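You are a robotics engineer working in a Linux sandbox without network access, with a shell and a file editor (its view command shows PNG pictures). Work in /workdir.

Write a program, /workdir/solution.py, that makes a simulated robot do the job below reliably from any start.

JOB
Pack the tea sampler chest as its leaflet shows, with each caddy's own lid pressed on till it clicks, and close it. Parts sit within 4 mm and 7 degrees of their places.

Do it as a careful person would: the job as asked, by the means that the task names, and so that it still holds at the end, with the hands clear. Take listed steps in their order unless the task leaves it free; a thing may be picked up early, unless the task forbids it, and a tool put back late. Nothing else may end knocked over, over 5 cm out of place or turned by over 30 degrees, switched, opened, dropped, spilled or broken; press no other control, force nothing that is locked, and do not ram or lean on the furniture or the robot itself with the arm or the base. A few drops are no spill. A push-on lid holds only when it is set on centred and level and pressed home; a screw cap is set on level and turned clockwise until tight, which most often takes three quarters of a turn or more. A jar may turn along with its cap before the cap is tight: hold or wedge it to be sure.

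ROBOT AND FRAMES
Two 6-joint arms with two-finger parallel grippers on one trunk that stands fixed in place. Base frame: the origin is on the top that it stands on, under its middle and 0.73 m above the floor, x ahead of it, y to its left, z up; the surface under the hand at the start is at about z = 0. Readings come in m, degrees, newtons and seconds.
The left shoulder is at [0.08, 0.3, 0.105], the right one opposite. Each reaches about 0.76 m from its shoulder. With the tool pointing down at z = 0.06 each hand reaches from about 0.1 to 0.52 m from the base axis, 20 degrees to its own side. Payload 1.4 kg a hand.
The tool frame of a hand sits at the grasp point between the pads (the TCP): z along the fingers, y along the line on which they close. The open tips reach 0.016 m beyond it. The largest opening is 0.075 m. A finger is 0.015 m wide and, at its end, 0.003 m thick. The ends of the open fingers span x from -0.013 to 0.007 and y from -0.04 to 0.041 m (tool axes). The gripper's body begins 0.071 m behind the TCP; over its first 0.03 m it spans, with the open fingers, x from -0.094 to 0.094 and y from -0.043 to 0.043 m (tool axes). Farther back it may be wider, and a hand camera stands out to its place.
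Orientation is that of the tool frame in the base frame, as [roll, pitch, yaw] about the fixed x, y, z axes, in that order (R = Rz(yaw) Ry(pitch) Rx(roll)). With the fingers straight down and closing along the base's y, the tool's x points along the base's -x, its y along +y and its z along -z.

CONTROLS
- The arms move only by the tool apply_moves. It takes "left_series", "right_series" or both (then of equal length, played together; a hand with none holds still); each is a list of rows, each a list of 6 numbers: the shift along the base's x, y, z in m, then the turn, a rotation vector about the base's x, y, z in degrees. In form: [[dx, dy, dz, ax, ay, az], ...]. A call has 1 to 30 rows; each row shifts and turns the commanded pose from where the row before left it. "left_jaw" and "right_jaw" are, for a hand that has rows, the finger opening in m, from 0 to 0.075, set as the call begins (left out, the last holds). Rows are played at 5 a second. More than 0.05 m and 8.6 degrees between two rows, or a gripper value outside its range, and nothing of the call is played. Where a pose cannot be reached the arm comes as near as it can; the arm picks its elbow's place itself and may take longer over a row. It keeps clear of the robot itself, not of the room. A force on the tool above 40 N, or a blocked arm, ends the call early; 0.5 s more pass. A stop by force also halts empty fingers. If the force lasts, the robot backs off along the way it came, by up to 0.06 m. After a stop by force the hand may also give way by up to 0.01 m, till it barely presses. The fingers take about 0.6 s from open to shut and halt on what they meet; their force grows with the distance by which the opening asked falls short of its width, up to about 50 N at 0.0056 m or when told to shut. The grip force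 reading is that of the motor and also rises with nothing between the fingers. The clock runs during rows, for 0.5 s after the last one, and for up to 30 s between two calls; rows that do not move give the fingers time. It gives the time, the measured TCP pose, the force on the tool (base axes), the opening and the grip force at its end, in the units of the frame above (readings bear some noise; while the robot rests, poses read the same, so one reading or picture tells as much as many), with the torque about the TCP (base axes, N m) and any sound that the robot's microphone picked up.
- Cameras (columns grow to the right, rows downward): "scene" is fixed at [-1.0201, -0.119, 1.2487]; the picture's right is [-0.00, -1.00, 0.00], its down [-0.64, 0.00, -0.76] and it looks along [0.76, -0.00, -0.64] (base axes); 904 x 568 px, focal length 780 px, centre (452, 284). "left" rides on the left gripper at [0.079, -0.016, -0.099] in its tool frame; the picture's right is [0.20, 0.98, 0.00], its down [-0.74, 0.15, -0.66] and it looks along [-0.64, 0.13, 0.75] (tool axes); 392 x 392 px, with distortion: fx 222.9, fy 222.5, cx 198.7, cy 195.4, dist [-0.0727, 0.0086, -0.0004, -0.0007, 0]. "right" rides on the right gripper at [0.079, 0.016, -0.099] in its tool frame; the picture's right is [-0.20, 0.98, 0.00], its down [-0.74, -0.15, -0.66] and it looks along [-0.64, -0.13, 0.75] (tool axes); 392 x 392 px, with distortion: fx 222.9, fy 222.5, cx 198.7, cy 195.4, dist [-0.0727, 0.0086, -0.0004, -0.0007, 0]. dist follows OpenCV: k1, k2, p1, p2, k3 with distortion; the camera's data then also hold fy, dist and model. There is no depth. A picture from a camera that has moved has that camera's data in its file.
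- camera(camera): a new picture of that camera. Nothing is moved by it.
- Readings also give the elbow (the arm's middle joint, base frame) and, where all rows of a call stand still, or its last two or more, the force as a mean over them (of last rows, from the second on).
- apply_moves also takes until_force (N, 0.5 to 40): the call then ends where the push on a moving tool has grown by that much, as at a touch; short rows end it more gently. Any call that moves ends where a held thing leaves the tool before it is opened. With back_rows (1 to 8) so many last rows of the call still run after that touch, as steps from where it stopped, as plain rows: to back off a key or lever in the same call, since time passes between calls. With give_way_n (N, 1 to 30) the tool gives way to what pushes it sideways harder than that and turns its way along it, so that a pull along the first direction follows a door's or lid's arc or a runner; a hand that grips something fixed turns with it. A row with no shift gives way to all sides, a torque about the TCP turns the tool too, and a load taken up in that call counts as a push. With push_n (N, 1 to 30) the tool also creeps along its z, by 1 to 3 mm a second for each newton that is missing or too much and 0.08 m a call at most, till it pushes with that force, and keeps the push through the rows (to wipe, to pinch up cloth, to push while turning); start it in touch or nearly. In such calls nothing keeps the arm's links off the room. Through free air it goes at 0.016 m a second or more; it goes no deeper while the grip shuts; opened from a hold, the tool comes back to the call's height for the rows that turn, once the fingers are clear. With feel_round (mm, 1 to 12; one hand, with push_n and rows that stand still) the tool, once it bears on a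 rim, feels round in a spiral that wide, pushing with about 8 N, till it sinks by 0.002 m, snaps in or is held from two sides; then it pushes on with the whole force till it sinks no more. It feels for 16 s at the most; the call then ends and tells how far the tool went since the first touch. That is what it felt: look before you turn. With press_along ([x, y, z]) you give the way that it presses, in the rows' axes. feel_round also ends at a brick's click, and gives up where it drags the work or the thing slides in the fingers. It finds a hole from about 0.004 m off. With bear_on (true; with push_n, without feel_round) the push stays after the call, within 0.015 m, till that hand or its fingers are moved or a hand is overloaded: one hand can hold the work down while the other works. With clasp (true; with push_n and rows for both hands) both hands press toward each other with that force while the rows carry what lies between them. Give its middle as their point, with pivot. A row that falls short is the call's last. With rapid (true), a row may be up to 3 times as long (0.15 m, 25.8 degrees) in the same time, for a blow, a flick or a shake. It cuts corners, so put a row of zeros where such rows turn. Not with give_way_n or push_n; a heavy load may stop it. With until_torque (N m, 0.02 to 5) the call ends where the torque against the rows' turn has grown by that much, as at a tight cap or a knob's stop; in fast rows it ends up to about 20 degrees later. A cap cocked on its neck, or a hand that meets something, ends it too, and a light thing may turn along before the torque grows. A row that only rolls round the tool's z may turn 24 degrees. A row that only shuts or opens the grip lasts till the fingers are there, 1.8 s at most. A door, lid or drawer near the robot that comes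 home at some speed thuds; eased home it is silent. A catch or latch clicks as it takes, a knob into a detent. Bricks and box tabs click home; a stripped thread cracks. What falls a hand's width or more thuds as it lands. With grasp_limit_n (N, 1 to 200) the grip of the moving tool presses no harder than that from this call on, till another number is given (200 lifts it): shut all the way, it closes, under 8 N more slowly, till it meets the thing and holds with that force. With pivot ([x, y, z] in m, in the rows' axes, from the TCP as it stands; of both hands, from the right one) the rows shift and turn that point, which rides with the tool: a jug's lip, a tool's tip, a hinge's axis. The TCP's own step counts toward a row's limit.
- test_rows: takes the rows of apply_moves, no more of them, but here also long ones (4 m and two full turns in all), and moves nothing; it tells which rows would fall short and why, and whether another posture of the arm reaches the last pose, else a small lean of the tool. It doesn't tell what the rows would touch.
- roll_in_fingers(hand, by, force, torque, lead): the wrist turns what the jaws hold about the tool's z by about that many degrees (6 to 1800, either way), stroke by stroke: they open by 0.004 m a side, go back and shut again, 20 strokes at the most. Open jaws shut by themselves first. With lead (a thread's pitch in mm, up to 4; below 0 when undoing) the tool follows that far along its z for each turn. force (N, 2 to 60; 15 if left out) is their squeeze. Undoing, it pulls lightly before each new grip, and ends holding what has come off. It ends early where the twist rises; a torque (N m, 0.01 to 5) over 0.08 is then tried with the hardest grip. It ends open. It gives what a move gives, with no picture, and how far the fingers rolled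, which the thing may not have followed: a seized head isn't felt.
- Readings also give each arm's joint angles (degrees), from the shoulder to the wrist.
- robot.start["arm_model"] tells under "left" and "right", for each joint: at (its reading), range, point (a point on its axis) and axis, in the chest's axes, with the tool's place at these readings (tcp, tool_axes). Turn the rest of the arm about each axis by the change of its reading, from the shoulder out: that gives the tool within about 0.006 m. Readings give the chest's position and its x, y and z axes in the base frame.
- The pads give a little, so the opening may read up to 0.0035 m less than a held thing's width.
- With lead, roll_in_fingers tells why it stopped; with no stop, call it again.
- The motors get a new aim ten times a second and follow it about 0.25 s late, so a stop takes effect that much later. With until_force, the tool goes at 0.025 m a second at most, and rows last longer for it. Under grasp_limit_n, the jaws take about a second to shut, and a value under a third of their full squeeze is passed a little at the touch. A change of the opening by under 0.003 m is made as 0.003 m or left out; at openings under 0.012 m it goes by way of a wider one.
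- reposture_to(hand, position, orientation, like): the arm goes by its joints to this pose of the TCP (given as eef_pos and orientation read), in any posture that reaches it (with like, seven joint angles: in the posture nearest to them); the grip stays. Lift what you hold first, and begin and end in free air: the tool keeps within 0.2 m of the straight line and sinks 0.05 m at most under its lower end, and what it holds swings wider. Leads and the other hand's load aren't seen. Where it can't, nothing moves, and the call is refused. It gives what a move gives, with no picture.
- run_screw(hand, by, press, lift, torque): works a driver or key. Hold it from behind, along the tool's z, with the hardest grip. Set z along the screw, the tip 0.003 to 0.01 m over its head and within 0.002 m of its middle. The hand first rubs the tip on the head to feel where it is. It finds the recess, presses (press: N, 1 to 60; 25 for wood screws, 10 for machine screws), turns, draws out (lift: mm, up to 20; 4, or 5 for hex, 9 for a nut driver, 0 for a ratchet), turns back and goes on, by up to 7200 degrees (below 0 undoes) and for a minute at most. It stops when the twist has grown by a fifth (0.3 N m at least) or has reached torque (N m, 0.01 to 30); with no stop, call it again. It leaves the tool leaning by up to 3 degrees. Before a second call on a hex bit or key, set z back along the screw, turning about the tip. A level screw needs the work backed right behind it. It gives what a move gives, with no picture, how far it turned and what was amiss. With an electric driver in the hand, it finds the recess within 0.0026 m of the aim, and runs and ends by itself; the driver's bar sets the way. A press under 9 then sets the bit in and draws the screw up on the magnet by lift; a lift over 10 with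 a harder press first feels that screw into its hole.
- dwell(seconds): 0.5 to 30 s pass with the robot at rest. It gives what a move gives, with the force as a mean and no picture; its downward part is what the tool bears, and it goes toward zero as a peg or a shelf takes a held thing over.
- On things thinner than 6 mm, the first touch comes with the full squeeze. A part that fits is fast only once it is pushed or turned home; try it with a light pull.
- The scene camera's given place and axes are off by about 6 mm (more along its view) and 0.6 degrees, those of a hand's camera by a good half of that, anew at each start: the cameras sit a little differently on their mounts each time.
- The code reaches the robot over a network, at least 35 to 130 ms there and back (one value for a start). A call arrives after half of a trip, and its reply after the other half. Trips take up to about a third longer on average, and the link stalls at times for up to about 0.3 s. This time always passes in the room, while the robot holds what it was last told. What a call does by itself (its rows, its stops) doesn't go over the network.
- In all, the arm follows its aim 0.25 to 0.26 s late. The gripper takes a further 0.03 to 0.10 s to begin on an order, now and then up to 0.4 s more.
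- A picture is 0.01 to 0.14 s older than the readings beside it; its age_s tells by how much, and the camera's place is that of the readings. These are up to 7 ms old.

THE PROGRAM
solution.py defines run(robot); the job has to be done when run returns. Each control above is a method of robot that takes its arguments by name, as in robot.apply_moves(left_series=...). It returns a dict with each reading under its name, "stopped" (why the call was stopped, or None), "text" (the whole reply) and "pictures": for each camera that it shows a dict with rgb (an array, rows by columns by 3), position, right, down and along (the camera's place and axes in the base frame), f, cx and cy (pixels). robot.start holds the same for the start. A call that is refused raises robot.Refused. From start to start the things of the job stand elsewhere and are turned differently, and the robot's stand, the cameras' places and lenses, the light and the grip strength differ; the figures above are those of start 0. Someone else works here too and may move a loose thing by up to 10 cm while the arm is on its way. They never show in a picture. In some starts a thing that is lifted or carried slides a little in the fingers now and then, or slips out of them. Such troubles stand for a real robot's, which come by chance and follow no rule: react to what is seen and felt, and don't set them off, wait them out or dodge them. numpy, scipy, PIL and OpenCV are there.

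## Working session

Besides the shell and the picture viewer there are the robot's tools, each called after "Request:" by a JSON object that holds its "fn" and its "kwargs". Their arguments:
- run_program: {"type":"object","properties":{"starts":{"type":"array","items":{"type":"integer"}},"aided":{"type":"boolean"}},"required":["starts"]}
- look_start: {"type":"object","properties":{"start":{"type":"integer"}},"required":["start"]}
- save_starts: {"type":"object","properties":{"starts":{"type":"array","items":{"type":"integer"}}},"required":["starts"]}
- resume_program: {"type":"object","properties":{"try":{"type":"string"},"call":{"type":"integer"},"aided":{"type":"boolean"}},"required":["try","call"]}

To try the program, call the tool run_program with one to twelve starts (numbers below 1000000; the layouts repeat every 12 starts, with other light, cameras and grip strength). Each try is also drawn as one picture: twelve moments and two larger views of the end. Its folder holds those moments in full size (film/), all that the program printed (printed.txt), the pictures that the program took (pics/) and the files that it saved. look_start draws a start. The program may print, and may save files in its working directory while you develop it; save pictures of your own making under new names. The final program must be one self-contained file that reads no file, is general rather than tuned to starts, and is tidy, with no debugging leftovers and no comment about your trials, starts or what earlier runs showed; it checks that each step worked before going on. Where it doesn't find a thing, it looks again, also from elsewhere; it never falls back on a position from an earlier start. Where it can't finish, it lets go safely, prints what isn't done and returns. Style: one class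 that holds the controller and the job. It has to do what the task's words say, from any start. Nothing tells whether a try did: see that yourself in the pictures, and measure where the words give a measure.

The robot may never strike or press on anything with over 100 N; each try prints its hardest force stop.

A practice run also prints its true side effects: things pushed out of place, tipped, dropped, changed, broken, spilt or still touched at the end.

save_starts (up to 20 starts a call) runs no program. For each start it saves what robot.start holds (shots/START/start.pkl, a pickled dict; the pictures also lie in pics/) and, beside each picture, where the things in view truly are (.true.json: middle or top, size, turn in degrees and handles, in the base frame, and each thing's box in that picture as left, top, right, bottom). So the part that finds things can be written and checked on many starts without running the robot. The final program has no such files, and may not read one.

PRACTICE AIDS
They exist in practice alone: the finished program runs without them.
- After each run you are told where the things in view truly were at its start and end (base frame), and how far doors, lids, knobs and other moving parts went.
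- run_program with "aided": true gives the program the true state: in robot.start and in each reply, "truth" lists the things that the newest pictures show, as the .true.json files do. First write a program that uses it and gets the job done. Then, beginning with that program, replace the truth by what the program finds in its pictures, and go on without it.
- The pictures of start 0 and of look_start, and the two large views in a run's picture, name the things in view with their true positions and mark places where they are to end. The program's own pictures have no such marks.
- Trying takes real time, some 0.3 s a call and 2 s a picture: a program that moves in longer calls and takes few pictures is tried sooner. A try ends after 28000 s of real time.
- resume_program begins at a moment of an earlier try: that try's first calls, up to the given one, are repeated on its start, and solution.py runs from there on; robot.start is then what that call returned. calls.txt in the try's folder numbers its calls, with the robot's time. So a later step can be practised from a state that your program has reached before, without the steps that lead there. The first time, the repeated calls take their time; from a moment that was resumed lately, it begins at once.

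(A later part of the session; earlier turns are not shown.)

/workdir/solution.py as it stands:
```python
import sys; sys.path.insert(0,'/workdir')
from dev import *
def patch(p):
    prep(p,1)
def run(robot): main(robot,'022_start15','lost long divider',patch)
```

```bash
cd /workdir && sed -n 960,1360p packer.py
```

```text
        if self.track(view, thing, 0.3):
            return True
        self.covariance[thing.slot, thing.slot] += 4 * self.slack(thing) + self.variance(TUMBLED / 4)
        if self.track(view, thing):
            return True
        self.attach(thing, thing.parent, self.in_hand(view.arm), GRIPPED)
        return False

    def agrees(self, fit, expected, covariance):
        pull = fit.information @ self.vector(inv(expected) @ fit.pose) - fit.slope
        pull = np.linalg.solve(np.eye(6) + fit.information @ covariance, pull)
        return pull @ covariance @ pull < 18

    def may_lie(self, thing, pose):
        """Whether a thing can be at a pose: neither high in the air nor in a fixture, such as the leaflet."""
        heights = self.heights(thing, pose)
        above = self.flat(*pose[:2, 3], heights.mean() + 0.02)
        return -0.01 < heights.min() < 0.08 and self.room(above, np.array([[0, 0, 0, 0.01]]), self.fixtures) > 0

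    def best_fit(self, view, thing):
        """The most convincing fit of a thing anywhere on the table in this picture, or None."""
        camera, fits = self.camera_pose(view.arm), []
        probe = SimpleNamespace(**{**vars(thing), 'parent': None, 'slot': self.nothing, 'fallen': False})
        for probe.base in self.proposals(view, thing):
            if not self.may_lie(thing, probe.base):
                continue
            covariance = self.uncertainty(view.arm, probe) + self.variance(RESTING * [2, 2, 1, 1, 1, 2])
            start = inv(camera) @ (probe.base if thing.base is None
                                   else self.nearest_turn(thing, probe.base, self.frame(thing)))
            reaches = (6, 4, 3, 2, 2) if thing.kind == 'divider' else (16, 11, 7, 4, 3, 2, 2)
            fits.append(self.fit_pose(view, thing, start, covariance, reaches))
        fits = [fit for fit in fits if fit.share > 0.5 and fit.evidence > KINDS[thing.kind].proof]
        return max(fits, key=lambda fit: fit.evidence, default=None)

    def search(self, views, thing):
        """Seeks a thing all over some pictures.  Tells whether it was found."""
        fits = [fit for fit in (self.best_fit(view, thing) for view in views) if fit]
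        if not fits:
            return False
        fit = max(fits, key=lambda fit: fit.evidence)
        arm = fit.view.arm
        if (thing.base is None or thing.fallen
                or not self.agrees(fit, self.seen_from(arm, thing), self.uncertainty(arm, thing))):
            pose, thing.fallen = self.camera_pose(arm) @ fit.pose, False
            self.attach(thing, None, self.flat(*pose[:2, 3], thing.rest, self.yaw_of(pose)), RESTING * [10, 10, 1, 1, 1, 5])
        self.absorb(arm, thing, fit)
        return True

    def tumbled_poses(self, view, thing):
        """Rough poses, in any posture and at any height, at which a view may show a fallen thing."""
        kind, camera, cell = KINDS[thing.kind], self.camera_pose(view.arm), 2 * MM
        places = camera[:2, 3] + 0.12 * camera[:2, 2] / norm(camera[:2, 2]) + self.grid(120, cell)
        alike = {'divider': self.dividers, 'cover': [self.chest]}.get(
            thing.kind, [self.caddies[thing.colour], self.lids[thing.colour]])
        shown, poses = self.uncovered(view, thing, alike), []
        if thing.kind == 'divider':
            light, half = np.log(view.rgb.mean(2) + 10), thing.shape.size[0] / MM
            rims = (cv2.morphologyEx(light, cv2.MORPH_GRADIENT, np.ones((3, 3))) / 0.1 - 0.3).clip(0, 1)
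            for level, width in [(level, width) for level in (0.004, 0.018, 0.032, 0.046) for width in (17, 11)]:
                mark = cv2.GaussianBlur(self.from_above(view, np.where(shown, rims, 0.3), places, level), (0, 0), 0.8)
                plan = [(half + 3, width + 2, 0, 1), (half - 3, width - 2, 0, 0), (half - 6, width - 5, 0, -1)]
                rolls = (-90, 90) if width == 17 else (-150, -120, -60, -30, 0, 30, 60, 120, 150, 180)
                poses += [pose @ self.motion([0, 0, 0, roll * DEG, 0, 0]) for roll in rolls for pose in
                          self.peaks(*self.match(mark, plan, np.arange(-90, 90, 4) * DEG, cell), places, level)]
        else:
            mark = self.from_above(view, self.surface(view, kind.mark or thing.colour) * shown, places, kind.level * MM)
            for peak in self.peaks(*self.match(mark, kind.plan, [0.0], cell), places, kind.level * MM)[:2]:
                ray = peak[:3, 3] - camera[:3, 3]
                for height in (0.02, 0.06):
                    middle = camera[:3, 3] + ray * (height - camera[2, 3]) / ray[2]
                    turns = Rotation.random(kind.postures, self.chance).as_matrix()
                    poses += [self.pose(turn, middle) for turn in (np.eye(3), FINGERS_DOWN, *turns)]
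        return [pose @ self.flat(z=-thing.shape.size[2] / 2) for pose in poses]

    def settled(self, thing, pose):
        """The nearest pose in which a thing lies flat on the table, on the rack or in the chest."""
        middle = self.flat(z=thing.shape.size[2] / 2)
        axis = max((*pose[:3, :3].T, *-pose[:3, :3].T), key=lambda axis: axis[2])
        turn = np.cross(axis, [0, 0, 1]) / np.sinc(np.arccos(min(axis[2], 1)) / np.pi)
        pose = self.displaced(pose @ middle, np.r_[0, 0, 0, turn]) @ inv(middle)
        lowest = self.heights(thing, pose).min()
        in_chest = (abs(inv(self.frame(self.chest)) @ pose @ middle)[:2, 3] < self.chest.shape.size[:2]).all()
        return self.raised(pose, (CHEST_FLOOR if in_chest else RACK_HEIGHT * (lowest > RACK_HEIGHT / 2)) - lowest)

    def weigh(self, views, thing, pose, spread):
        """Fits a pose, give or take spread in base axes, to several pictures in turn and sums up the evidence."""
        middle = self.pose(pose[:3, :3].T, [0, 0, thing.shape.size[2] / 2])
        covariance, evidence = self.variance(spread, middle), 0.0
        for view in views:
            camera, covariance = self.camera_pose(view.arm), covariance + self.variance(RELEASED, middle)
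            fit = self.fit_pose(view, thing, inv(camera) @ pose, covariance, (5, 3, 2, 2))
            pose, covariance = camera @ fit.pose, inv(fit.information + inv(covariance))
            evidence += fit.evidence * (thing.kind != 'divider' or self.shows_face(fit.pose))
        return SimpleNamespace(pose=pose, evidence=evidence)

    def likeliest_pose(self, views, thing):
        """The pose, in any posture, that several pictures agree on best, and its spread; None if there is none."""
        loose, claims = self.variance(TUMBLED, self.flat(z=thing.shape.size[2] / 2)), []
        below = [self.raised(self.frame(thing), height * MM) for height in range(0, 80, 10)]
        for view in views:
            camera, order = self.camera_pose(view.arm), sorted(views, key=lambda other: other is not view)
            poses = [inv(camera) @ pose for pose in below + self.proposals(view, thing) + self.tumbled_poses(view, thing)]
            for reaches, kept in (((10, 7), 60), ((7, 5, 3, 2), 8)):
                fits = [self.fit_pose(view, thing, pose, loose, reaches) for pose in poses
                        if thing.kind != 'divider' or self.shows_face(pose)]
                poses = [fit.pose for fit in sorted(fits, key=lambda fit: -fit.evidence)[:kept]]
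            for pose in poses:
                free = self.weigh(order, thing, camera @ pose, TUMBLED)
                level = self.weigh(order, thing, self.settled(thing, free.pose), RESTING)
                claims += [(free.evidence, free.pose, TUMBLED / 4),
                           (1.15 * level.evidence, self.settled(thing, level.pose), RESTING)]
        claims = [claim for claim in claims if claim[0] > 2 * KINDS[thing.kind].proof and self.may_lie(thing, claim[1])]
        return max(claims, key=lambda claim: claim[0])[1:] if claims else None

    def rummage(self, views, thing):
        """Seeks a thing that may have fallen over in several pictures.  Tells whether it was found."""
        if KINDS[thing.kind].mark and self.search(views, thing):
            claim = self.weigh(views, thing, self.frame(thing), TUMBLED / 3).pose, TUMBLED / 6
        else:
            thing.fallen = True
            claim = self.likeliest_pose(views, thing)
        if claim is None:
            return False
        self.attach(thing, None, *claim, self.pose(claim[0][:3, :3].T))
        return sum(self.track(view, thing) for view in views) > 0

    def find_leaflet(self, views):
        """The pose of the middle of the leaflet's foot, with y to its back; None if it is not seen."""
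        cell = 5 * MM
        places, votes = [0.4, 0] + self.grid(110, cell), 0
        for view in views:
            table = self.surface(view, 'table') | self.surface(view, 'shade')
            ballot = (self.surface(view, 'paper') - table * 1.0) * self.uncovered(view, None)
            votes = votes + self.from_above(view, ballot, places, 0)
        scores, yaws = self.match(votes.clip(-1, 1), LEAFLET_PLAN, np.arange(-180, 0, 2) * DEG, cell)
        best = np.unravel_index(scores.argmax(), scores.shape)
        return self.flat(*places[best], 0, yaws[best]) if scores[best] > 0.3 else None

    def plate_side(self, view):
        """Positive if the chest's brass plate is on the side noted as -y, negative if on the other."""
        pose = self.seen_from(view.arm, self.chest)
        side = -np.sign(pose[:3, 1] @ pose[:3, 3])
        spots = np.array([(x, side * 59.5, z) for x in range(-72, 73, 4) for z in (11, 21)])
        points = self.carry(pose, spots * MM)
        pixels = self.project(view, points)
        shown = self.inside(view, pixels) & ~self.hidden(points, self.obstacles(view, self.chest))
        light = np.log(self.sample(view, pixels[None])[0, :, 1] + 10)
        plate, wood = light[shown & (abs(spots[:, 0]) < 29)], light[shown & (abs(spots[:, 0]) > 37)]
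        if min(len(plate), len(wood)) < 8:
            return 0.0
        return -side * (np.median(plate) - np.median(wood) - 0.22)

    # ------------------------------------------------------------------ looking round

    def bearing(self, arm, pose):
        """A pose's direction (degrees, to the arm's inner side) and distance from the arm's foot."""
        x, y = pose[:2, 3] - arm.foot
        return arm.sign * np.arctan2(y, x) / DEG, np.hypot(x, y)

    def look_from(self, arm, pose):
        self.travel(arm, pose)
        return self.take_picture(arm)

    def sight(self, view, thing):
        """Finds a thing in a picture, where it is expected or elsewhere."""
        if thing is self.chest and view.arm.held is self.cover:
            if sum(self.track(view, part) for part in (thing, *self.lids.values())) > 1:
                return True
        return thing.base is not None and self.track(view, thing) or not thing.fallen and self.search([view], thing)

    def locate(self, thing, arm=None):
        """Looks for a thing: round where it was last seen, then all over the table."""
        posts = [(self.arms[side], *post) for side in SURVEY for post in SURVEY[side]]
        if arm and thing.base is not None:
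            azimuth, radius = self.bearing(arm, self.frame(thing))
            posts = [(arm, np.clip(azimuth + aside, *SWEEP[arm.side]), np.clip(radius - back, 0.16, 0.34), turn)
                     for aside, back, turn in ((0, 0.02, 0), (-15, 0.05, 30), (15, 0.05, -30))] + posts
        posts += [(*post[:3], turn) for turn in (-45, 45) for post in posts[-10:]]
        views = []
        for looker, azimuth, radius, turn in posts:
            if self.other(looker).held:
                continue
            views.append(self.look_from(looker, self.post(looker, azimuth, radius, 0.14, turn)))
            if not thing.fallen and self.sight(views[-1], thing):
                return
            if len(views) % 3 == 0 and thing.base is not None and thing is not self.chest:
                if self.rummage(views[-3:], thing):
                    return
        raise RuntimeError(f'the {thing.name} cannot be found')

    def look_for_fallen(self, thing):
        """Looks for a thing that has slipped out of the fingers; with the right arm, unless it fell far to the left."""
        arm = min(self.arms.values(), key=lambda arm: self.bearing(arm, self.frame(thing))[1] - 0.08 * arm.sign)
        self.travel(arm, self.aloft(arm, self.tool(arm)))
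        self.set_jaw(arm, 0.07)
        self.locate(thing, arm)

    def calibrate_camera(self, arm):
        """Finds how the camera sits on its mount, by the fingers at two openings."""
        for opening in (0.03, 0.07):
            view = self.take_picture(arm)
            self.track(view, view.jaws)
            self.set_jaw(arm, opening)

    def study_chest(self):
        """Looks at the chest from several sides, which calibrates the arm, and finds its front."""
        arm, front = self.right, 0.0
        for back, turn, height, tilt in CHEST_VIEWS:
            chest = self.frame(self.chest)
            across = chest[:3, 1] * np.sign(chest[:2, 1] @ (chest[:2, 3] - arm.foot))
            azimuth = self.bearing(arm, chest)[0] * DEG
            yaw = np.arctan2(across[1], across[0]) if turn is None else azimuth + turn * DEG
            view = self.look_from(arm, self.leaned(arm, self.hand_pose(
                chest[:3, 3] - back * across + [0, 0, height], yaw, tilt * DEG)))
            if not self.sight(view, self.chest):
                self.locate(self.chest, arm)
            elif turn is None:
                front += self.plate_side(view)
        if front < 0:
            self.attach(self.chest, None, self.frame(self.chest) @ self.flat(yaw=np.pi), RESTING)

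    def study_caddies(self):
        """Calibrates the left arm by looking at the caddies from several sides.  Returns the views."""
        views = []
        for azimuth, radius, turn in SURVEY['left']:
            view = self.look_from(self.left, self.post(self.left, azimuth, radius, 0.14, turn))
            known = [caddy for caddy in self.caddies.values() if caddy.base is not None]
            for caddy in sorted(known, key=lambda caddy: norm(self.seen_from(view.arm, caddy)[:2, 3]))[:3]:
                self.track(view, caddy)
            views.append(view)
        return views

    def survey(self):
        """Calibrates the arms and notes where everything stands."""
        self.calibrate_camera(self.left)
        self.park(self.left)
        self.calibrate_camera(self.right)
        self.locate(self.chest)
        self.study_chest()
        views = [self.look_from(self.right, self.post(self.right, azimuth, radius, 0.14, turn))
                 for azimuth, radius, turn in SURVEY['right']]
        leaflet = self.find_leaflet(views)
        if leaflet is not None:
            lean = self.motion([0, 0, 0, -LEAFLET_LEAN, 0, 0])
            self.fixtures += [self.box((-215, 215), (0, 300), (0, 300)) @ inv(leaflet @ lean),
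                              self.box((-900, 900), (WALL_BEHIND, 900), (0, 900)) @ inv(leaflet)]
        missing = [thing for thing in self.things[1:] if not self.search(views, thing)]
        views = self.study_caddies()
        for thing in missing:
            if not self.search(views, thing):
                self.locate(thing)
        for divider in self.dividers:
            self.fixtures.append(self.box((-90, 90), (-20, 20), (-5, 9)) @ inv(self.frame(divider)))
        self.table = ConvexHull([self.frame(thing)[:2, 3] for thing in self.things]).equations

    # ------------------------------------------------------------------ room for the hand

    def box(self, xs, ys, zs):
        return self.solid([(x, y, z) for x in xs for y in ys for z in zs])

    @cache
    def hand(self, *openings):
        """The hand at some openings, in the tool frame: points with the room that each needs, and solids."""
        finger = np.array([(x, opening / MM / 2 - 0.5 + y, z, max(0, -z / 12))
                           for opening in openings for z in np.r_[15, 12:-47:-4]
                           for x in np.linspace(-np.interp(-z, [-15, -12, 46], [5.5, 8.8, 64]), 7, 4)
                           for y in (0, np.interp(-z, [-13, 11.5, 46], [3.4, 9.25, 36]))])
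        body = [(x, y, z, 6) for x in np.linspace(-94, 10, 6) for y in (-46, -15, 15, 46) for z in (-71, -105)]
        body += [(70 * np.cos(angle) - 44, 70 * np.sin(angle), -140, 6) for angle in np.arange(12) * 30 * DEG]
        camera = [(x, y, z, 4) for x, z in ((95, -85), (79, -99), (110, -103), (10, -105)) for y in (-38, -13, 13, 38)]
        parts = [finger, finger * [1, -1, 1, 1], np.array(body), np.array(camera)]
        return SimpleNamespace(points=np.vstack(parts) * MM, solids=[self.solid(part[:, :3]) for part in parts])

    def hand_solids(self, arm):
        return self.placed_solids(self.hand(round(arm.gap, 3)), self.tool(arm), 0)

    def surroundings(self, arm, spared):
        """The solids that an arm has to keep clear of while it handles a thing."""
        other = self.other(arm)
        solids = self.fixtures + [self.box((-100, 100), (-100, 100), (-250, 15)) @ inv(self.post(other, *PARKED[other.side]))]
        for thing in self.things:
            if thing.base is not None and thing is not spared:
                solids += self.placed_solids(thing.shape, self.frame(thing), 0)
        return solids

    def room(self, pose, points, solids):
        """How far points of the hand stay from the solids; negative if they reach into one."""
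        planes, firsts = np.vstack(solids), np.cumsum([0] + [len(solid) for solid in solids[:-1]])
        distances = self.carry(pose, points[:, :3]) @ planes[:, :3].T + planes[:, 3]
        return (np.maximum.reduceat(distances, firsts, axis=1).min(1) - points[:, 3]).min()

    def ease(self, arm, poses, opening, solids):
        """A score for working at a pose and on the way to it."""
        margin = min(self.margin(arm, pose) for pose in poses) / DEG
        if margin < 1:
            return OUT_OF_REACH + margin
        points = self.hand(opening).points
        room = min(self.room(pose, points, solids) for pose in poses) / MM
        over_table = (self.carry(poses[0], points[:, :3])[:, 2] - points[:, 3]).min() / MM
        twist = abs(self.solve(arm, poses[0])[4:]) @ [0.1, 0.02] / DEG
        return min(margin, 6) + 2 * min(room, 8) + 10 * min(room + 2, 0) + 20 * min(over_table + 1.5, 0) - twist

    def like_turns(self, thing, most=24):
        count = min(KINDS[thing.kind].turns, most)
        return [self.flat(yaw=2 * np.pi * step / count) for step in range(count)]

    def best_turn(self, arm, thing, pose, grasp, opening, solids):
        """Of a thing's like turns at a pose, that which suits a grasp best, and its score."""
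        turns, lift = self.like_turns(thing), KINDS[thing.kind].lift
        scores = [self.ease(arm, (tool, self.raised(tool, lift)), opening, solids)
                  for tool in (pose @ turn @ grasp.pose for turn in turns)]
        return turns[np.argmax(scores)], max(scores)

    # ------------------------------------------------------------------ grasps

    @staticmethod
    def changed(grasp, **changes):
        return SimpleNamespace(**{**vars(grasp), **changes})

    def backed(self, pose, grasp, distance):
        """The tool's pose some way before it has a grasp of a thing at a pose."""
        return pose @ grasp.pose @ self.flat(*grasp.back * distance)

    def upright_grasps(self, thing, steepest):
        """The grasps from above in which a thing goes into its seat.

        A grasp has the tool's pose in the thing's frame, the way back from it in the tool frame,
        the thing's width between the fingers, their opening before they shut, and a score.
        """
        kind, grasps = KINDS[thing.kind], []
        for tilt in np.arange(0, steepest + 1, 5) * DEG:
            corner = 7 * MM * (np.cos(tilt) + np.sin(tilt) - 1)
            pose = self.hand_pose([thing.handhold, 0, kind.pinch + corner], 0, tilt) @ self.flat(z=-PINCH)
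            grasps.append(SimpleNamespace(pose=pose, back=pose[2, :3], width=kind.width, opening=kind.opening,
                                          score=-0.4 * tilt / DEG))
        return grasps

    def all_grasps(self, thing):
        """The grasps of a thing from all sides.

        A hold has its middle, the roll of the closing line, the width, how far from the middle
        the fingers pinch (along x and across), and the tilts of the hand.
        """
        all_round, grasps = range(0, 360, 15), []
        holds = {'caddy': [((0, 0, 23), 0, 44, (11, 13), all_round)],
                 'lid': [((0, 0, 7), 0, 40, (0, 2.5), all_round)]
                 + [((0, 0, 7), roll, 13.7, (0, 12), [0]) for roll in (-90, 90)],
                 'divider': [((0, 0, 17), 0, 4, (thing.shape.size[0] / MM - 16, 3), all_round)]
                 + [((side * thing.handhold / MM, 0, 17), roll, 34, (0, 3), (0, 10, 20))
                    for roll in (-90, 90) for side in (-1, 1)],
                 'cover': [((0, 0, 55), 0, 12, (0, 0), range(-45, 46, 15))]
                 + [((0, y, 12), 0, 5, (0, 0), [180]) for y in (-57, 57)]}
        for middle, roll, width, (along, across), tilts in holds[thing.kind]:
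            for tilt in np.multiply(tilts, DEG):
                pinch = np.array([-along * np.sin(tilt), 0, across * np.cos(tilt)]) * MM
                corner = 7 * MM * (abs(np.cos(tilt)) + abs(np.sin(tilt)) - 1)
                pose = (self.motion([*middle, roll, 0, 0] * MM_DEG) @ self.hand_pose(pinch, 0, tilt)
                        @ self.flat(z=-PINCH - corner))
                grasps.append(SimpleNamespace(pose=pose, back=np.array([0, 0, -1]), width=width * MM,
                                              opening=(width + 22) * MM, score=0))
        return grasps

    def takings(self, arm, thing, source, grasps):
        """Those of the grasps with which an arm can take a thing at a pose, with the turn that suits each."""
        solids, takings = self.surroundings(arm, thing), []
        for grasp in grasps:
            for opening, penalty in ((grasp.opening, 0), (grasp.width + KINDS[thing.kind].slack, 12)):
                turn, score = self.best_turn(arm, thing, source, grasp, opening, solids)
                if score > PASSABLE:
                    takings.append(self.changed(grasp, turn=turn, opening=opening, score=grasp.score + score - penalty))
        return takings

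    def leavings(self, arm, thing, target, grasps):
        """Those of the grasps with which an arm can leave a thing at a pose, the best first."""
        solids = self.surroundings(arm, thing)
        scores = [self.best_turn(arm, thing, target, grasp, grasp.width, solids)[1] for grasp in grasps]
        return sorted((self.changed(grasp, score=grasp.score + score) for grasp, score in zip(grasps, scores)
                       if score > PASSABLE), key=lambda grasp: -grasp.score)

    def direct_grasp(self, thing, source, target):
        """The easiest grasp for the right hand to take a thing from one pose to its seat, or None."""
        takings = self.takings(self.right, thing, source, self.upright_grasps(thing, KINDS[thing.kind].steepest))
        return next(iter(self.leavings(self.right, thing, target, takings)), None)

    def free_spots(self, thing, posture):
        """Free places among the things on the table for a thing in a posture, and the room round each."""
        solids = self.surroundings(self.right, thing)
        outline = np.pad(thing.shape.edges[::5, :3], ((0, 0), (0, 1)))
        for azimuth in np.arange(-40, 75, 8) * DEG:
            for radius in (0.22, 0.26, 0.3, 0.34, 0.38, 0.42):
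                place = self.right.foot + radius * np.array([np.cos(azimuth), np.sin(azimuth)])
                spot = self.flat(*place, 0, azimuth - 20 * DEG) @ self.flat(*-posture[:2, 3]) @ posture
                room = self.room(spot, outline, solids)
                if room > 0.015 and (self.table @ [*place, 1]).max() < 0.04:
                    yield spot, min(room, 0.04)

    # ------------------------------------------------------------------ taking and leaving

    def in_hand(self, arm):
        return inv(self.tool(arm)) @ self.frame(arm.held)
```

```bash
cd /workdir && sed -n 1360,1770p packer.py
```

```text
    def present_grasp(self, arm):
        return self.changed(arm.grasp, pose=inv(self.in_hand(arm)))

    def grip(self, arm, thing, grasp):
        """Goes in from before a thing, looks again, and shuts the fingers.  Tells whether they hold it."""
        kind = KINDS[thing.kind]
        self.move(arm, self.backed(self.frame(thing), grasp, kind.hover * 0.8), 0.008)
        self.move(arm, self.frame(thing) @ grasp.pose, 0.008)
        if thing.kind == 'divider' or self.track(self.take_picture(arm), thing, 0.4) or thing.parent:
            for _ in range(3):
                miss = self.difference(self.frame(thing) @ grasp.pose, self.tool(arm))
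                if norm(miss[:3]) > 1.6 * MM or norm(miss[3:]) > 1.2 * DEG:
                    self.move(arm, self.frame(thing) @ grasp.pose, 0.004)
            self.set_jaw(arm, 0.0, kind.force)
            if abs(arm.gap - grasp.width + 1.5 * MM) < 2.4 * MM + 0.02 * arm.gap:
                offset = self.vector(inv(self.tool(arm)) @ self.frame(thing) @ grasp.pose) * [1, 0, 1, 0, 1, 0]
                self.attach(thing, arm, self.motion(offset) @ inv(grasp.pose), GRIPPED * (3 if thing.fallen else 1),
                            grasp.pose @ self.flat(z=PINCH))
                arm.held, arm.grasp = thing, grasp
                return True
            self.set_jaw(arm, grasp.opening)
        self.move(arm, self.backed(self.frame(thing), grasp, kind.hover))
        return False

    def take(self, arm, thing, grasp):
        """Takes a thing and lifts it.  Tells whether the hand holds it, as it does not if it has moved."""
        kind, turned = KINDS[thing.kind], self.changed(grasp, pose=grasp.turn @ grasp.pose)
        self.travel(arm, self.backed(self.frame(thing), turned, kind.hover), **{arm.side + '_jaw': grasp.opening})
        if not self.sight(self.take_picture(arm), thing) and not (thing.fallen and thing.kind == 'divider'):
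            self.locate(thing, arm)
        miss = self.difference(self.backed(self.frame(thing), turned, kind.hover), self.tool(arm))
        thing.home = self.frame(thing)
        if norm(miss[:3]) > 10 * MM or norm(miss[3:]) > 8 * DEG or not self.grip(arm, thing, turned):
            return False
        self.move(arm, self.raised(self.tool(arm), kind.lift), 0.008)
        return True

    def bring(self, arm, holder, seat):
        """Carries the held thing over its seat on a holder.  Returns the seat, turned to suit."""
        thing = arm.held
        for _ in range(4):
            grasp = self.present_grasp(arm)
            seat = seat @ self.best_turn(arm, thing, self.frame(holder) @ seat, grasp, grasp.width,
                                         self.surroundings(arm, thing))[0]
            self.travel(arm, self.raised(self.frame(holder) @ seat @ grasp.pose, KINDS[thing.kind].lift))
            view = self.take_picture(arm)
            self.check_hold(view)
            if holder and not self.sight(view, self.chest):
                self.locate(self.chest, arm)
            if holder and holder is not self.chest:
                self.track(view, holder, 0.3)
            if norm((self.frame(thing) - self.frame(holder) @ seat)[:2, 3]) < 8 * MM:
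                break
        return seat

    def misfit(self, thing, holder, seat):
        """A thing's shift and turn from its seat on a holder, in mm and degrees in the seat's axes."""
        pose = self.frame(thing)
        return self.vector(inv(self.nearest_turn(thing, self.frame(holder) @ seat, pose)) @ pose) / MM_DEG

    def guide(self, arm, holder, seat, *waypoints, sway=(0, 0), touching=True):
        """Leads the held thing through offsets from its seat, and returns its misfit.

        A waypoint gives the rows to take, x, y and z in mm, and roll and pitch in degrees.
        Swaying in x and y lets edges that catch slip into place.
        """
        origin, grasp = self.frame(holder) @ seat, inv(self.in_hand(arm))
        last, path = self.vector(inv(origin) @ self.frame(arm.held)) / MM_DEG, []
        for rows, *offset in waypoints:
            offset = np.r_[offset, np.zeros(6 - len(offset))]
            for step in np.linspace(last, offset, rows + 1)[1:]:
                step[:2] += sway * np.sin(2 * np.pi * len(path) / np.array([8, 6]))
                path.append(self.solve(arm, origin @ self.motion(step * MM_DEG) @ grasp))
            last = offset
        self.follow(arm, path, touching)
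        return self.misfit(arm.held, holder, seat)

    def line_up(self, arm, holder, seat, *offset):
        """Holds the thing at an offset from its seat, takes a close look, and corrects the pose."""
        self.guide(arm, holder, seat, (6, *offset), touching=False)
        view = self.take_picture(arm)
        for thing in (arm.held, self.chest, *(self.lids.values() if arm.held is self.cover else ())):
            self.track(view, thing)
        if holder is not self.chest:
            self.track(view, holder, 0.3)
        for _ in range(3):
            if norm(self.misfit(arm.held, holder, seat)[:2] - offset[:2]) > 1.3:
                self.guide(arm, holder, seat, (4, *offset), touching=False)

    def seek(self, arm, holder, seat, above, below, rows, sway):
        """Lowers the held thing from one height over its seat to another, and tries all round if it catches.

        Returns the aim at which it went in, or None.
        """
        for x, y in SEEKING:
            aim = seat @ self.flat(x * MM, y * MM)
            self.guide(arm, holder, aim, (6 if x else 2, 0, 0, above), (rows, 0, 0, below + 4), sway=(sway, sway))
            if self.guide(arm, holder, aim, (5, 0, 0, below))[2] > below + 5 and not x:
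                self.check_hold(self.take_picture(arm))
            if self.misfit(arm.held, holder, aim)[2] < below + 5:
                return aim
        return None

    def slot_in(self, arm, chest, seat):
        """Puts the held divider in: one end first, then against that wall, then level and down."""
        half = arm.held.shape.size[0] / MM
        pose, grasp = self.raised(self.frame(chest) @ seat, 0.04), inv(self.in_hand(arm))
        end = max((1, -1), key=lambda end: self.margin(arm, pose @ self.motion([0, 0, 0, 0, 0.1 * end, 0]) @ grasp))
        pitch = end * 5.5 / half / DEG
        self.line_up(arm, chest, seat, -1.5 * end, 0, 44, 0, pitch)
        self.guide(arm, chest, seat, (28, -1.5 * end, 0, 25, 0, pitch), sway=(0, 1.5))
        self.guide(arm, chest, seat, (4, 5 * end, 0, 25, 0, pitch), (2, 5 * end, 0, 25, 0, pitch),
                   (10, 4 * end, 0, 18, 0, 0))
        if half < 60:
            self.guide(arm, chest, seat, (4, 0, 0, 17), (20, 0, 0, 8), sway=(4, 0))
        return self.guide(arm, chest, seat, (8, 0, 0, -5))[2] < 2 and self.leave(arm, chest, seat)

    def stand_in(self, arm, chest, seat):
        """Lowers the held caddy into its cell."""
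        self.line_up(arm, chest, seat, 0, 0, 40)
        aim = self.seek(arm, chest, seat, 38, 22, 18, 1)
        return aim is not None and self.guide(arm, chest, aim, (10, 0, 0, 2))[2] < 6.5 and self.leave(arm, chest, seat)

    def push(self, arm, pose, force):
        """Presses down at a pose.  The joints are led past it as far as they give, so the tool stays upright."""
        joints = self.solve(arm, pose)
        give = -force * self.jacobian(arm, joints)[2] / STIFFNESS
        self.follow(arm, [joints + give * share for share in (0.2, 0.4, 0.6, 0.8, 0.9, 1, 1)], touching=True)

    def press(self, arm, pose, forces):
        """Presses harder and harder till a lid clicks, and eases off.  Tells whether it did."""
        for force in forces:
            if 'snap' not in self.heard:
                self.push(arm, pose, force)
        self.move(arm, self.raised(pose, -MM), touching=True)
        return 'snap' in self.heard

    def press_on(self, arm, caddy, seat):
        """Sets the held lid on its caddy and presses it home: in the grip, or else with the fingertips."""
        self.line_up(arm, caddy, seat, 0, 0, 13)
        self.heard, lid = '', arm.held
        aim = self.seek(arm, caddy, seat, 12, -1, 12, 0.8)
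        if aim is None:
            return False
        pose = self.frame(caddy) @ aim @ inv(self.in_hand(arm))
        clicked = self.press(arm, pose, (12, 18))
        self.release(arm, caddy, seat)
        if not clicked:
            pose[:3, 3] = self.carry(self.frame(caddy) @ aim, [0, 0, lid.shape.size[2]]) - 0.016 * pose[:3, 2]
            self.set_jaw(arm, 0.0, 20)
            self.move(arm, pose, 0.004, touching=True)
            clicked = self.press(arm, pose, (12, 18, 25, 33))
            self.move(arm, self.raised(pose, 0.03))
        return clicked

    def close_over(self, arm, chest, seat):
        """Slides the held chest lid over the caddies and the liner."""
        self.line_up(arm, chest, seat, 0, 0, 38)
        self.guide(arm, chest, seat, (10, 0, 0, 15), touching=False)
        aim = self.seek(arm, chest, seat, 15, 1, 22, 1.5)
        return aim is not None and self.guide(arm, chest, aim, (6, 0, 0, -5))[2] < 2.5 and self.leave(arm, chest, seat)

    def release(self, arm, holder, seat):
        """Leaves the held thing in its seat, and takes the fingers up, out of the way."""
        thing, arm.held = arm.held, None
        self.attach(thing, holder, self.nearest_turn(thing, seat, inv(self.frame(holder)) @ self.frame(thing)), RELEASED)
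        thing.fallen = seat[2, 2] < 0.99
        self.move(arm, self.tool(arm), touching=True)
        self.set_jaw(arm, arm.grasp.width + KINDS[thing.kind].slack)
        self.move(arm, self.raised(self.tool(arm), KINDS[thing.kind].hover), 0.008)

    def leave(self, arm, holder, seat):
        """Lets go of the held thing, and looks whether it sits in its place."""
        thing = arm.held
        self.release(arm, holder, seat)
        view = self.take_picture(arm)
        self.track(view, self.chest)
        if not self.track(view, thing, 0.3):
            self.locate(thing, arm)
        return thing.parent is holder

    def set_down(self, arm, spot):
        """Sets the held thing down on a spot, and looks where it stands."""
        thing, spot = arm.held, self.bring(arm, None, spot)
        self.guide(arm, None, spot, (14, *-4 * spot[2, :3]))
        self.release(arm, None, spot)
        self.sight(self.take_picture(arm), thing)

    def put_away(self, arm):
        """Sets the held thing down where it was taken from, or else on a free spot."""
        thing, grasp = arm.held, self.present_grasp(arm)
        solids = self.surroundings(arm, thing)
        hanging = self.settled(thing, self.post(arm, 0, 0.25, 0.1) @ self.in_hand(arm))
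        spots = [(thing.home, 0.2)] + list(self.free_spots(thing, self.raised(hanging, -self.heights(thing, hanging).min())))
        self.set_down(arm, max(spots, key=lambda spot: 200 * spot[1] + self.best_turn(
            arm, thing, spot[0], grasp, grasp.width, solids)[1])[0])

    # ------------------------------------------------------------------ things that cannot be taken directly

    def relay(self, thing, target):
        """Stands a thing on a spot from which the right hand can take it to a target.  Tells whether there is one."""
        source, ways = self.frame(thing), []
        grasps = self.all_grasps(thing) if thing.fallen else self.upright_grasps(thing, 45)
        takings = {side: self.takings(arm, thing, source, grasps) for side, arm in self.arms.items()}
        for spot, room in self.free_spots(thing, np.eye(4)):
            distance = norm((spot - source)[:2, 3])
            onward = distance < 0.3 and self.direct_grasp(thing, spot, target)
            for side, arm in self.arms.items() if onward else ():
                ways += [(grasp.score + onward.score + 200 * room - 30 * distance, arm, grasp, spot)
                         for grasp in self.leavings(arm, thing, spot, takings[side])[:1]]
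        if ways:
            _, arm, grasp, spot = max(ways, key=lambda way: way[0])
            if self.take(arm, thing, grasp):
                self.set_down(arm, spot)
        return bool(ways)

    def apart(self, first, second):
        """How far two hands that grasp one thing stay from each other, also as either draws back."""
        return min(self.room(self.backed(inv(still.pose), moving, distance), self.hand(moving.width, moving.opening).points,
                             self.hand(still.width, still.opening).solids)
                   for moving, still in ((first, second), (second, first)) for distance in (0, 0.02, 0.05))

    def lookout(self, arm, pose, grasp):
        """The tool's pose for a first look, a little from the side, at a thing that the other hand holds out."""
        return self.backed(pose, grasp, 0.08) @ self.flat(y=0.05 * arm.sign)

    def meeting(self, giver, held, grasp):
        """The best pose in mid-air for a thing to pass from a grasp of one hand to one of the other, or None."""
        taker, places = self.other(giver), []
        across = Rotation.align_vectors([0, giver.sign, 0], (held.pose - grasp.pose)[:3, 2])[0].as_matrix()
        hands = [(arm, way.opening, [way.pose, self.backed(np.eye(4), way, 0.08)])
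                 for arm, way in ((giver, held), (taker, grasp))]
        hands[1][2].append(self.lookout(taker, np.eye(4), grasp))
        points = np.vstack([self.carry(pose, self.hand(opening).points[:, :3])
                            for _, opening, poses in hands for pose in poses])
        for spin in np.arange(0, 360, 15) * DEG:
            for x, bank in ((x, bank) for x in (0.24, 0.3) for bank in (0, -25, 25)):
                place = self.pose(self.turn(0, bank * DEG) @ self.turn(1, spin) @ across, [x, 0, 0])
                place = self.raised(place, -self.headroom(place, points))
                ease = min(self.ease(arm, place @ poses, opening, self.fixtures) for arm, opening, poses in hands)
                places.append((ease - 50 * place[2, 3] + self.chance.uniform(0, 2), place))
        score, place = max(places, key=lambda place: place[0])
        return place if score > 0 else None

    def next_handover(self, giver, thing, held, finals):
        """The other hand's grasp and the meeting place on the way to one of the final grasps, or None."""
        def promise(grasp):
            room = min(self.apart(held, grasp), 0.015)
            if giver is self.right and room > 0.004:
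                room = min(room, max(self.apart(grasp, final) for final in finals))
            return room / MM + 0.05 * grasp.score

        grasps = finals if giver is self.left else [self.changed(grasp, pose=turn @ grasp.pose)
                                                    for grasp in self.all_grasps(thing) for turn in self.like_turns(thing, 4)]
        for grasp in sorted(grasps, key=promise, reverse=True)[:16]:
            place = self.meeting(giver, held, grasp) if self.apart(held, grasp) > 0.004 else None
            if place is not None and (giver is self.left or self.next_handover(self.left, thing, grasp, finals)):
                return grasp, place
        return None

    def hand_over(self, giver, grasp, place):
        """Passes the held thing to the other hand.  Tells whether that has it."""
        thing, taker, held = giver.held, self.other(giver), self.present_grasp(giver)
        self.travel(giver, place @ held.pose)
        self.check_hold(self.take_picture(giver))
        posture = slice(giver.slot.stop - 6, giver.slot.stop)
        self.covariance[posture, posture] += np.diag(UNUSUAL_POSTURE**2)
        self.travel(taker, self.lookout(taker, self.frame(thing), grasp), **{taker.side + '_jaw': grasp.opening})
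        passed = self.track(self.take_picture(taker), thing)
        if passed:
            self.move(taker, self.backed(self.frame(thing), grasp, 0.045), 0.01)
            self.track(self.take_picture(taker), thing)
            passed = self.grip(taker, thing, grasp)
        arm, way = (giver, held) if passed else (taker, grasp)
        arm.held = None
        self.set_jaw(arm, way.opening)
        self.move(arm, self.backed(self.frame(thing), way, 0.08), 0.01)
        self.park(arm)
        return passed

    def turn_over(self, thing, target):
        """Takes a thing as it lies, and passes it from hand to hand till the right one holds it for a target."""
        finals = self.leavings(self.right, thing, target, self.upright_grasps(thing, KINDS[thing.kind].steepest))
        finals = [self.changed(grasp, pose=turn @ grasp.pose) for grasp in finals[:3] for turn in self.like_turns(thing, 4)]
        takings = [(arm, grasp) for arm in self.arms.values()
                   for grasp in self.takings(arm, thing, self.frame(thing), self.all_grasps(thing))]
        takings.sort(key=lambda taking: -taking[1].score)
        for arm, grasp in takings[:6] if finals else ():
            if self.next_handover(arm, thing, grasp, finals):
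                break
        else:
            raise RuntimeError(f'the {thing.name} is out of reach')
        if not self.take(arm, thing, grasp):
            return False
        self.attach(thing, arm, self.in_hand(arm) @ grasp.turn, 3 * GRIPPED, grasp.pose)
        passed = False
        for _ in range(7):
            if not self.check_hold(self.take_picture(arm)) and thing.kind == 'caddy':
                break
            if passed and arm is self.right:
                return True
            way = self.next_handover(arm, thing, self.present_grasp(arm), finals)
            if way is None:
                break
            passed = self.hand_over(arm, *way)
            arm = self.other(arm) if passed else arm
        self.put_away(arm)
        return False

    # ------------------------------------------------------------------ the job

    def fetch(self, thing, target):
        """Works toward having a thing in the right hand, held for a target.  Tells whether it is."""
        grasp = self.direct_grasp(thing, self.frame(thing), target)
        if grasp:
            return self.take(self.right, thing, grasp)
        if thing.kind != 'divider' and self.relay(thing, target):
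            return False
        return self.turn_over(thing, target)

    def attempt(self, thing, holder, seat, method):
        """One try at taking a thing and putting it in its seat by a method.  Tells whether it sits there."""
        arm = self.right
        if thing.kind != 'lid' and (abs(self.misfit(thing, holder, seat)) < IN_PLACE).all():
            self.attach(thing, holder, inv(self.frame(holder)) @ self.frame(thing), RELEASED)
            return True
        if not self.fetch(thing, self.frame(holder) @ seat):
            return False
        for _ in range(4 if thing.kind == 'divider' else 2):
            if method(arm, holder, self.bring(arm, holder, seat)):
                return True
            if not arm.held:
                return False
            self.move(arm, self.raised(self.tool(arm), KINDS[thing.kind].lift * 0.6))
            self.covariance[thing.slot, thing.slot] += self.slack(thing)
        self.put_away(arm)
        return False

    def install(self, thing, holder, seat, method):
        """Puts a thing in its seat, and fetches it again if it is lost on the way.  Tells whether it sits there."""
        lost = False
        try:
            for _ in range(16):
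                try:
                    if lost:
                        self.look_for_fallen(thing)
                    lost = False
                    if self.attempt(thing, holder, seat, method):
                        self.packed.append(thing.name)
                        return True
                except LookupError as loss:
                    print(f'Trouble: {loss}.')
                    lost = True
            print(f'Trouble: the {thing.name} does not go into its place.')
        except RuntimeError as trouble:
            print(f'Trouble: {trouble}.')
        self.let_go()
        return False

    def stages(self):
        """The leaflet's stages.  The order of the steps within each, as (thing, holder, seat, method), is free."""
        chest = self.chest
        yield [(self.dividers[0], chest, self.flat(z=CHEST_FLOOR), self.slot_in)]
        yield [(divider, chest, self.flat(x * MM, 0, CHEST_FLOOR, np.pi / 2), self.slot_in)
               for divider, x in zip(self.dividers[1:], (25.5, -25.5))]
        nearest_first = sorted(CELLS, key=lambda colour: self.bearing(self.right, self.frame(self.caddies[colour]))[1])
        yield [(self.caddies[colour], chest, self.flat(*np.multiply(CELLS[colour], MM), CHEST_FLOOR), self.stand_in)
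               for colour in nearest_first]
        yield [(self.lids[colour], self.caddies[colour], self.flat(z=46.5 * MM), self.press_on) for colour in CELLS]
        yield [(self.cover, chest, self.flat(z=30 * MM), self.close_over)]

    def let_go(self):
        """Sets down what the hands hold, and parks them."""
        for arm in self.arms.values():
            try:
                if arm.held:
                    self.put_away(arm)
            except LookupError as loss:
                print(f'Trouble: {loss}.')
        for arm in self.arms.values():
            if not arm.parked:
                self.park(arm)

    def pack(self):
        """Does the job, or lets go and tells what is left of it."""
        try:
            self.survey()
            for stage in self.stages():
                postponed = [step for step in stage if not self.install(*step)]
                if not all(self.install(*step) for step in postponed):
                    break
        except (RuntimeError, self.robot.Refused) as trouble:
            print(f'Trouble: {trouble}.')
        self.let_go()
        left_over = [thing.name for thing in self.things[1:] if thing.name not in self.packed]
        print('Not packed: ' + ', '.join(left_over) + '.' if left_over else 'The chest is packed and closed.')


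def run(robot):
    TeaChestPacker(robot).pack()
```

```bash
cd /workdir && cp packer.py solution.py && cp packer.py packer_v5.py
```

```text
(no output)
```

Request:
{"fn": "run_program", "kwargs": {"starts": [48,49]}}

```text
start 48: the program ran to its end; ended at 692 s after 369 calls; force stops 0; side effects: none; picture: runs/027_start48/film.png
truly, at the start (base frame, m): sampler chest middle [0.371, -0.062, 0.02], turned -41.0 degrees; long divider middle [0.165, -0.124, 0.022], turned -34.0 degrees; short divider middle [0.129, -0.179, 0.022], turned -34.0 degrees; short divider middle [0.147, -0.152, 0.022], turned -34.0 degrees; small red caddy middle [0.266, 0.162, 0.028], turned -49.0 degrees; small yellow caddy middle [0.19, -0.031, 0.028], turned -11.0 degrees; small green caddy middle [0.294, 0.274, 0.028], turned -24.0 degrees; small blue caddy middle [0.111, 0.056, 0.028], turned -30.0 degrees; small purple caddy middle [0.352, 0.111, 0.028], turned -18.0 degrees; small black caddy middle [0.198, 0.104, 0.028], turned -68.0 degrees; glazed chest lid middle [0.554, -0.183, 0.033], turned -46.0 degrees; red caddy lid middle [0.345, -0.343, 0.007], turned -75.0 degrees; yellow caddy lid middle [0.483, -0.359, 0.007], turned -24.0 degrees; green caddy lid middle [0.387, -0.244, 0.007], turned -30.0 degrees; blue caddy lid middle [0.495, -0.269, 0.007], turned -34.0 degrees; purple caddy lid middle [0.42, -0.307, 0.007], turned -62.0 degrees
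truly, at the end (base frame, m): sampler chest middle [0.372, -0.06, 0.02], turned -42.0 degrees; long divider middle [0.372, -0.06, 0.023], turned 138.0 degrees; short divider middle [0.353, -0.042, 0.023], turned -132.0 degrees; small red caddy middle [0.352, -0.008, 0.034], turned -42.0 degrees; small yellow caddy middle [0.389, -0.04, 0.034], turned -43.0 degrees; small green caddy middle [0.426, -0.076, 0.034], turned -42.0 degrees; small blue caddy middle [0.316, -0.044, 0.034], turned 138.0 degrees; small purple caddy middle [0.354, -0.08, 0.034], turned -42.0 degrees; small black caddy middle [0.393, -0.114, 0.034], turned -42.0 degrees; glazed chest lid middle [0.554, -0.183, 0.033], turned -46.0 degrees; red caddy lid middle [0.352, -0.008, 0.059], turned 78.0 degrees; yellow caddy lid middle [0.389, -0.04, 0.059], turned 83.0 degrees; green caddy lid middle [0.426, -0.076, 0.059], turned -11.0 degrees; blue caddy lid middle [0.316, -0.044, 0.059], turned -46.0 degrees; purple caddy lid middle [0.354, -0.08, 0.059], turned 3.0 degrees; black caddy lid middle [0.393, -0.114, 0.059], turned -41.0 degrees
Trouble: the chest lid is out of reach.
Trouble: the chest lid is out of reach.
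Not packed: chest lid.

start 49: the program ran to its end; ended at 716 s after 377 calls; force stops 0; side effects: none; picture: runs/027_start49/film.png
truly, at the start (base frame, m): sampler chest middle [0.338, -0.225, 0.02], turned -34.0 degrees; long divider middle [0.135, -0.098, 0.022], turned -20.0 degrees; short divider middle [0.113, -0.16, 0.022], turned -20.0 degrees; short divider middle [0.124, -0.129, 0.022], turned -20.0 degrees; small yellow caddy middle [0.266, -0.093, 0.028], turned -12.0 degrees; small green caddy middle [0.262, 0.113, 0.028], turned -23.0 degrees; small blue caddy middle [0.163, 0.075, 0.028], turned -67.0 degrees; small purple caddy middle [0.403, -0.096, 0.028], turned -25.0 degrees; small black caddy middle [0.207, -0.018, 0.028], turned -30.0 degrees; glazed chest lid middle [0.577, -0.327, 0.033], turned -47.0 degrees; red caddy lid middle [0.386, -0.559, 0.007], turned -17.0 degrees; yellow caddy lid middle [0.483, -0.501, 0.007], turned -23.0 degrees; green caddy lid middle [0.308, -0.437, 0.007], turned -20.0 degrees; blue caddy lid middle [0.472, -0.397, 0.007], turned -53.0 degrees; purple caddy lid middle [0.402, -0.464, 0.007], turned -52.0 degrees; black caddy lid middle [0.387, -0.382, 0.007], turned -71.0 degrees
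truly, at the end (base frame, m): sampler chest middle [0.335, -0.221, 0.02], turned -33.0 degrees; long divider middle [0.335, -0.221, 0.023], turned 147.0 degrees; short divider middle [0.313, -0.207, 0.023], turned 57.0 degrees; small red caddy middle [0.306, -0.172, 0.034], turned -125.0 degrees; small yellow caddy middle [0.348, -0.199, 0.034], turned -33.0 degrees; small green caddy middle [0.39, -0.229, 0.034], turned -124.0 degrees; small blue caddy middle [0.279, -0.213, 0.034], turned -33.0 degrees; small purple caddy middle [0.321, -0.241, 0.034], turned -34.0 degrees; small black caddy middle [0.363, -0.272, 0.034], turned -123.0 degrees; glazed chest lid middle [0.334, -0.221, 0.063], turned -33.0 degrees; red caddy lid middle [0.306, -0.172, 0.059], turned 69.0 degrees; yellow caddy lid middle [0.348, -0.199, 0.059], turned -56.0 degrees; green caddy lid middle [0.39, -0.229, 0.059], turned 22.0 degrees; blue caddy lid middle [0.279, -0.213, 0.059], turned 49.0 degrees; purple caddy lid middle [0.321, -0.241, 0.059], turned -10.0 degrees; black caddy lid middle [0.363, -0.272, 0.059], turned -43.0 degrees
The chest is packed and closed.
```

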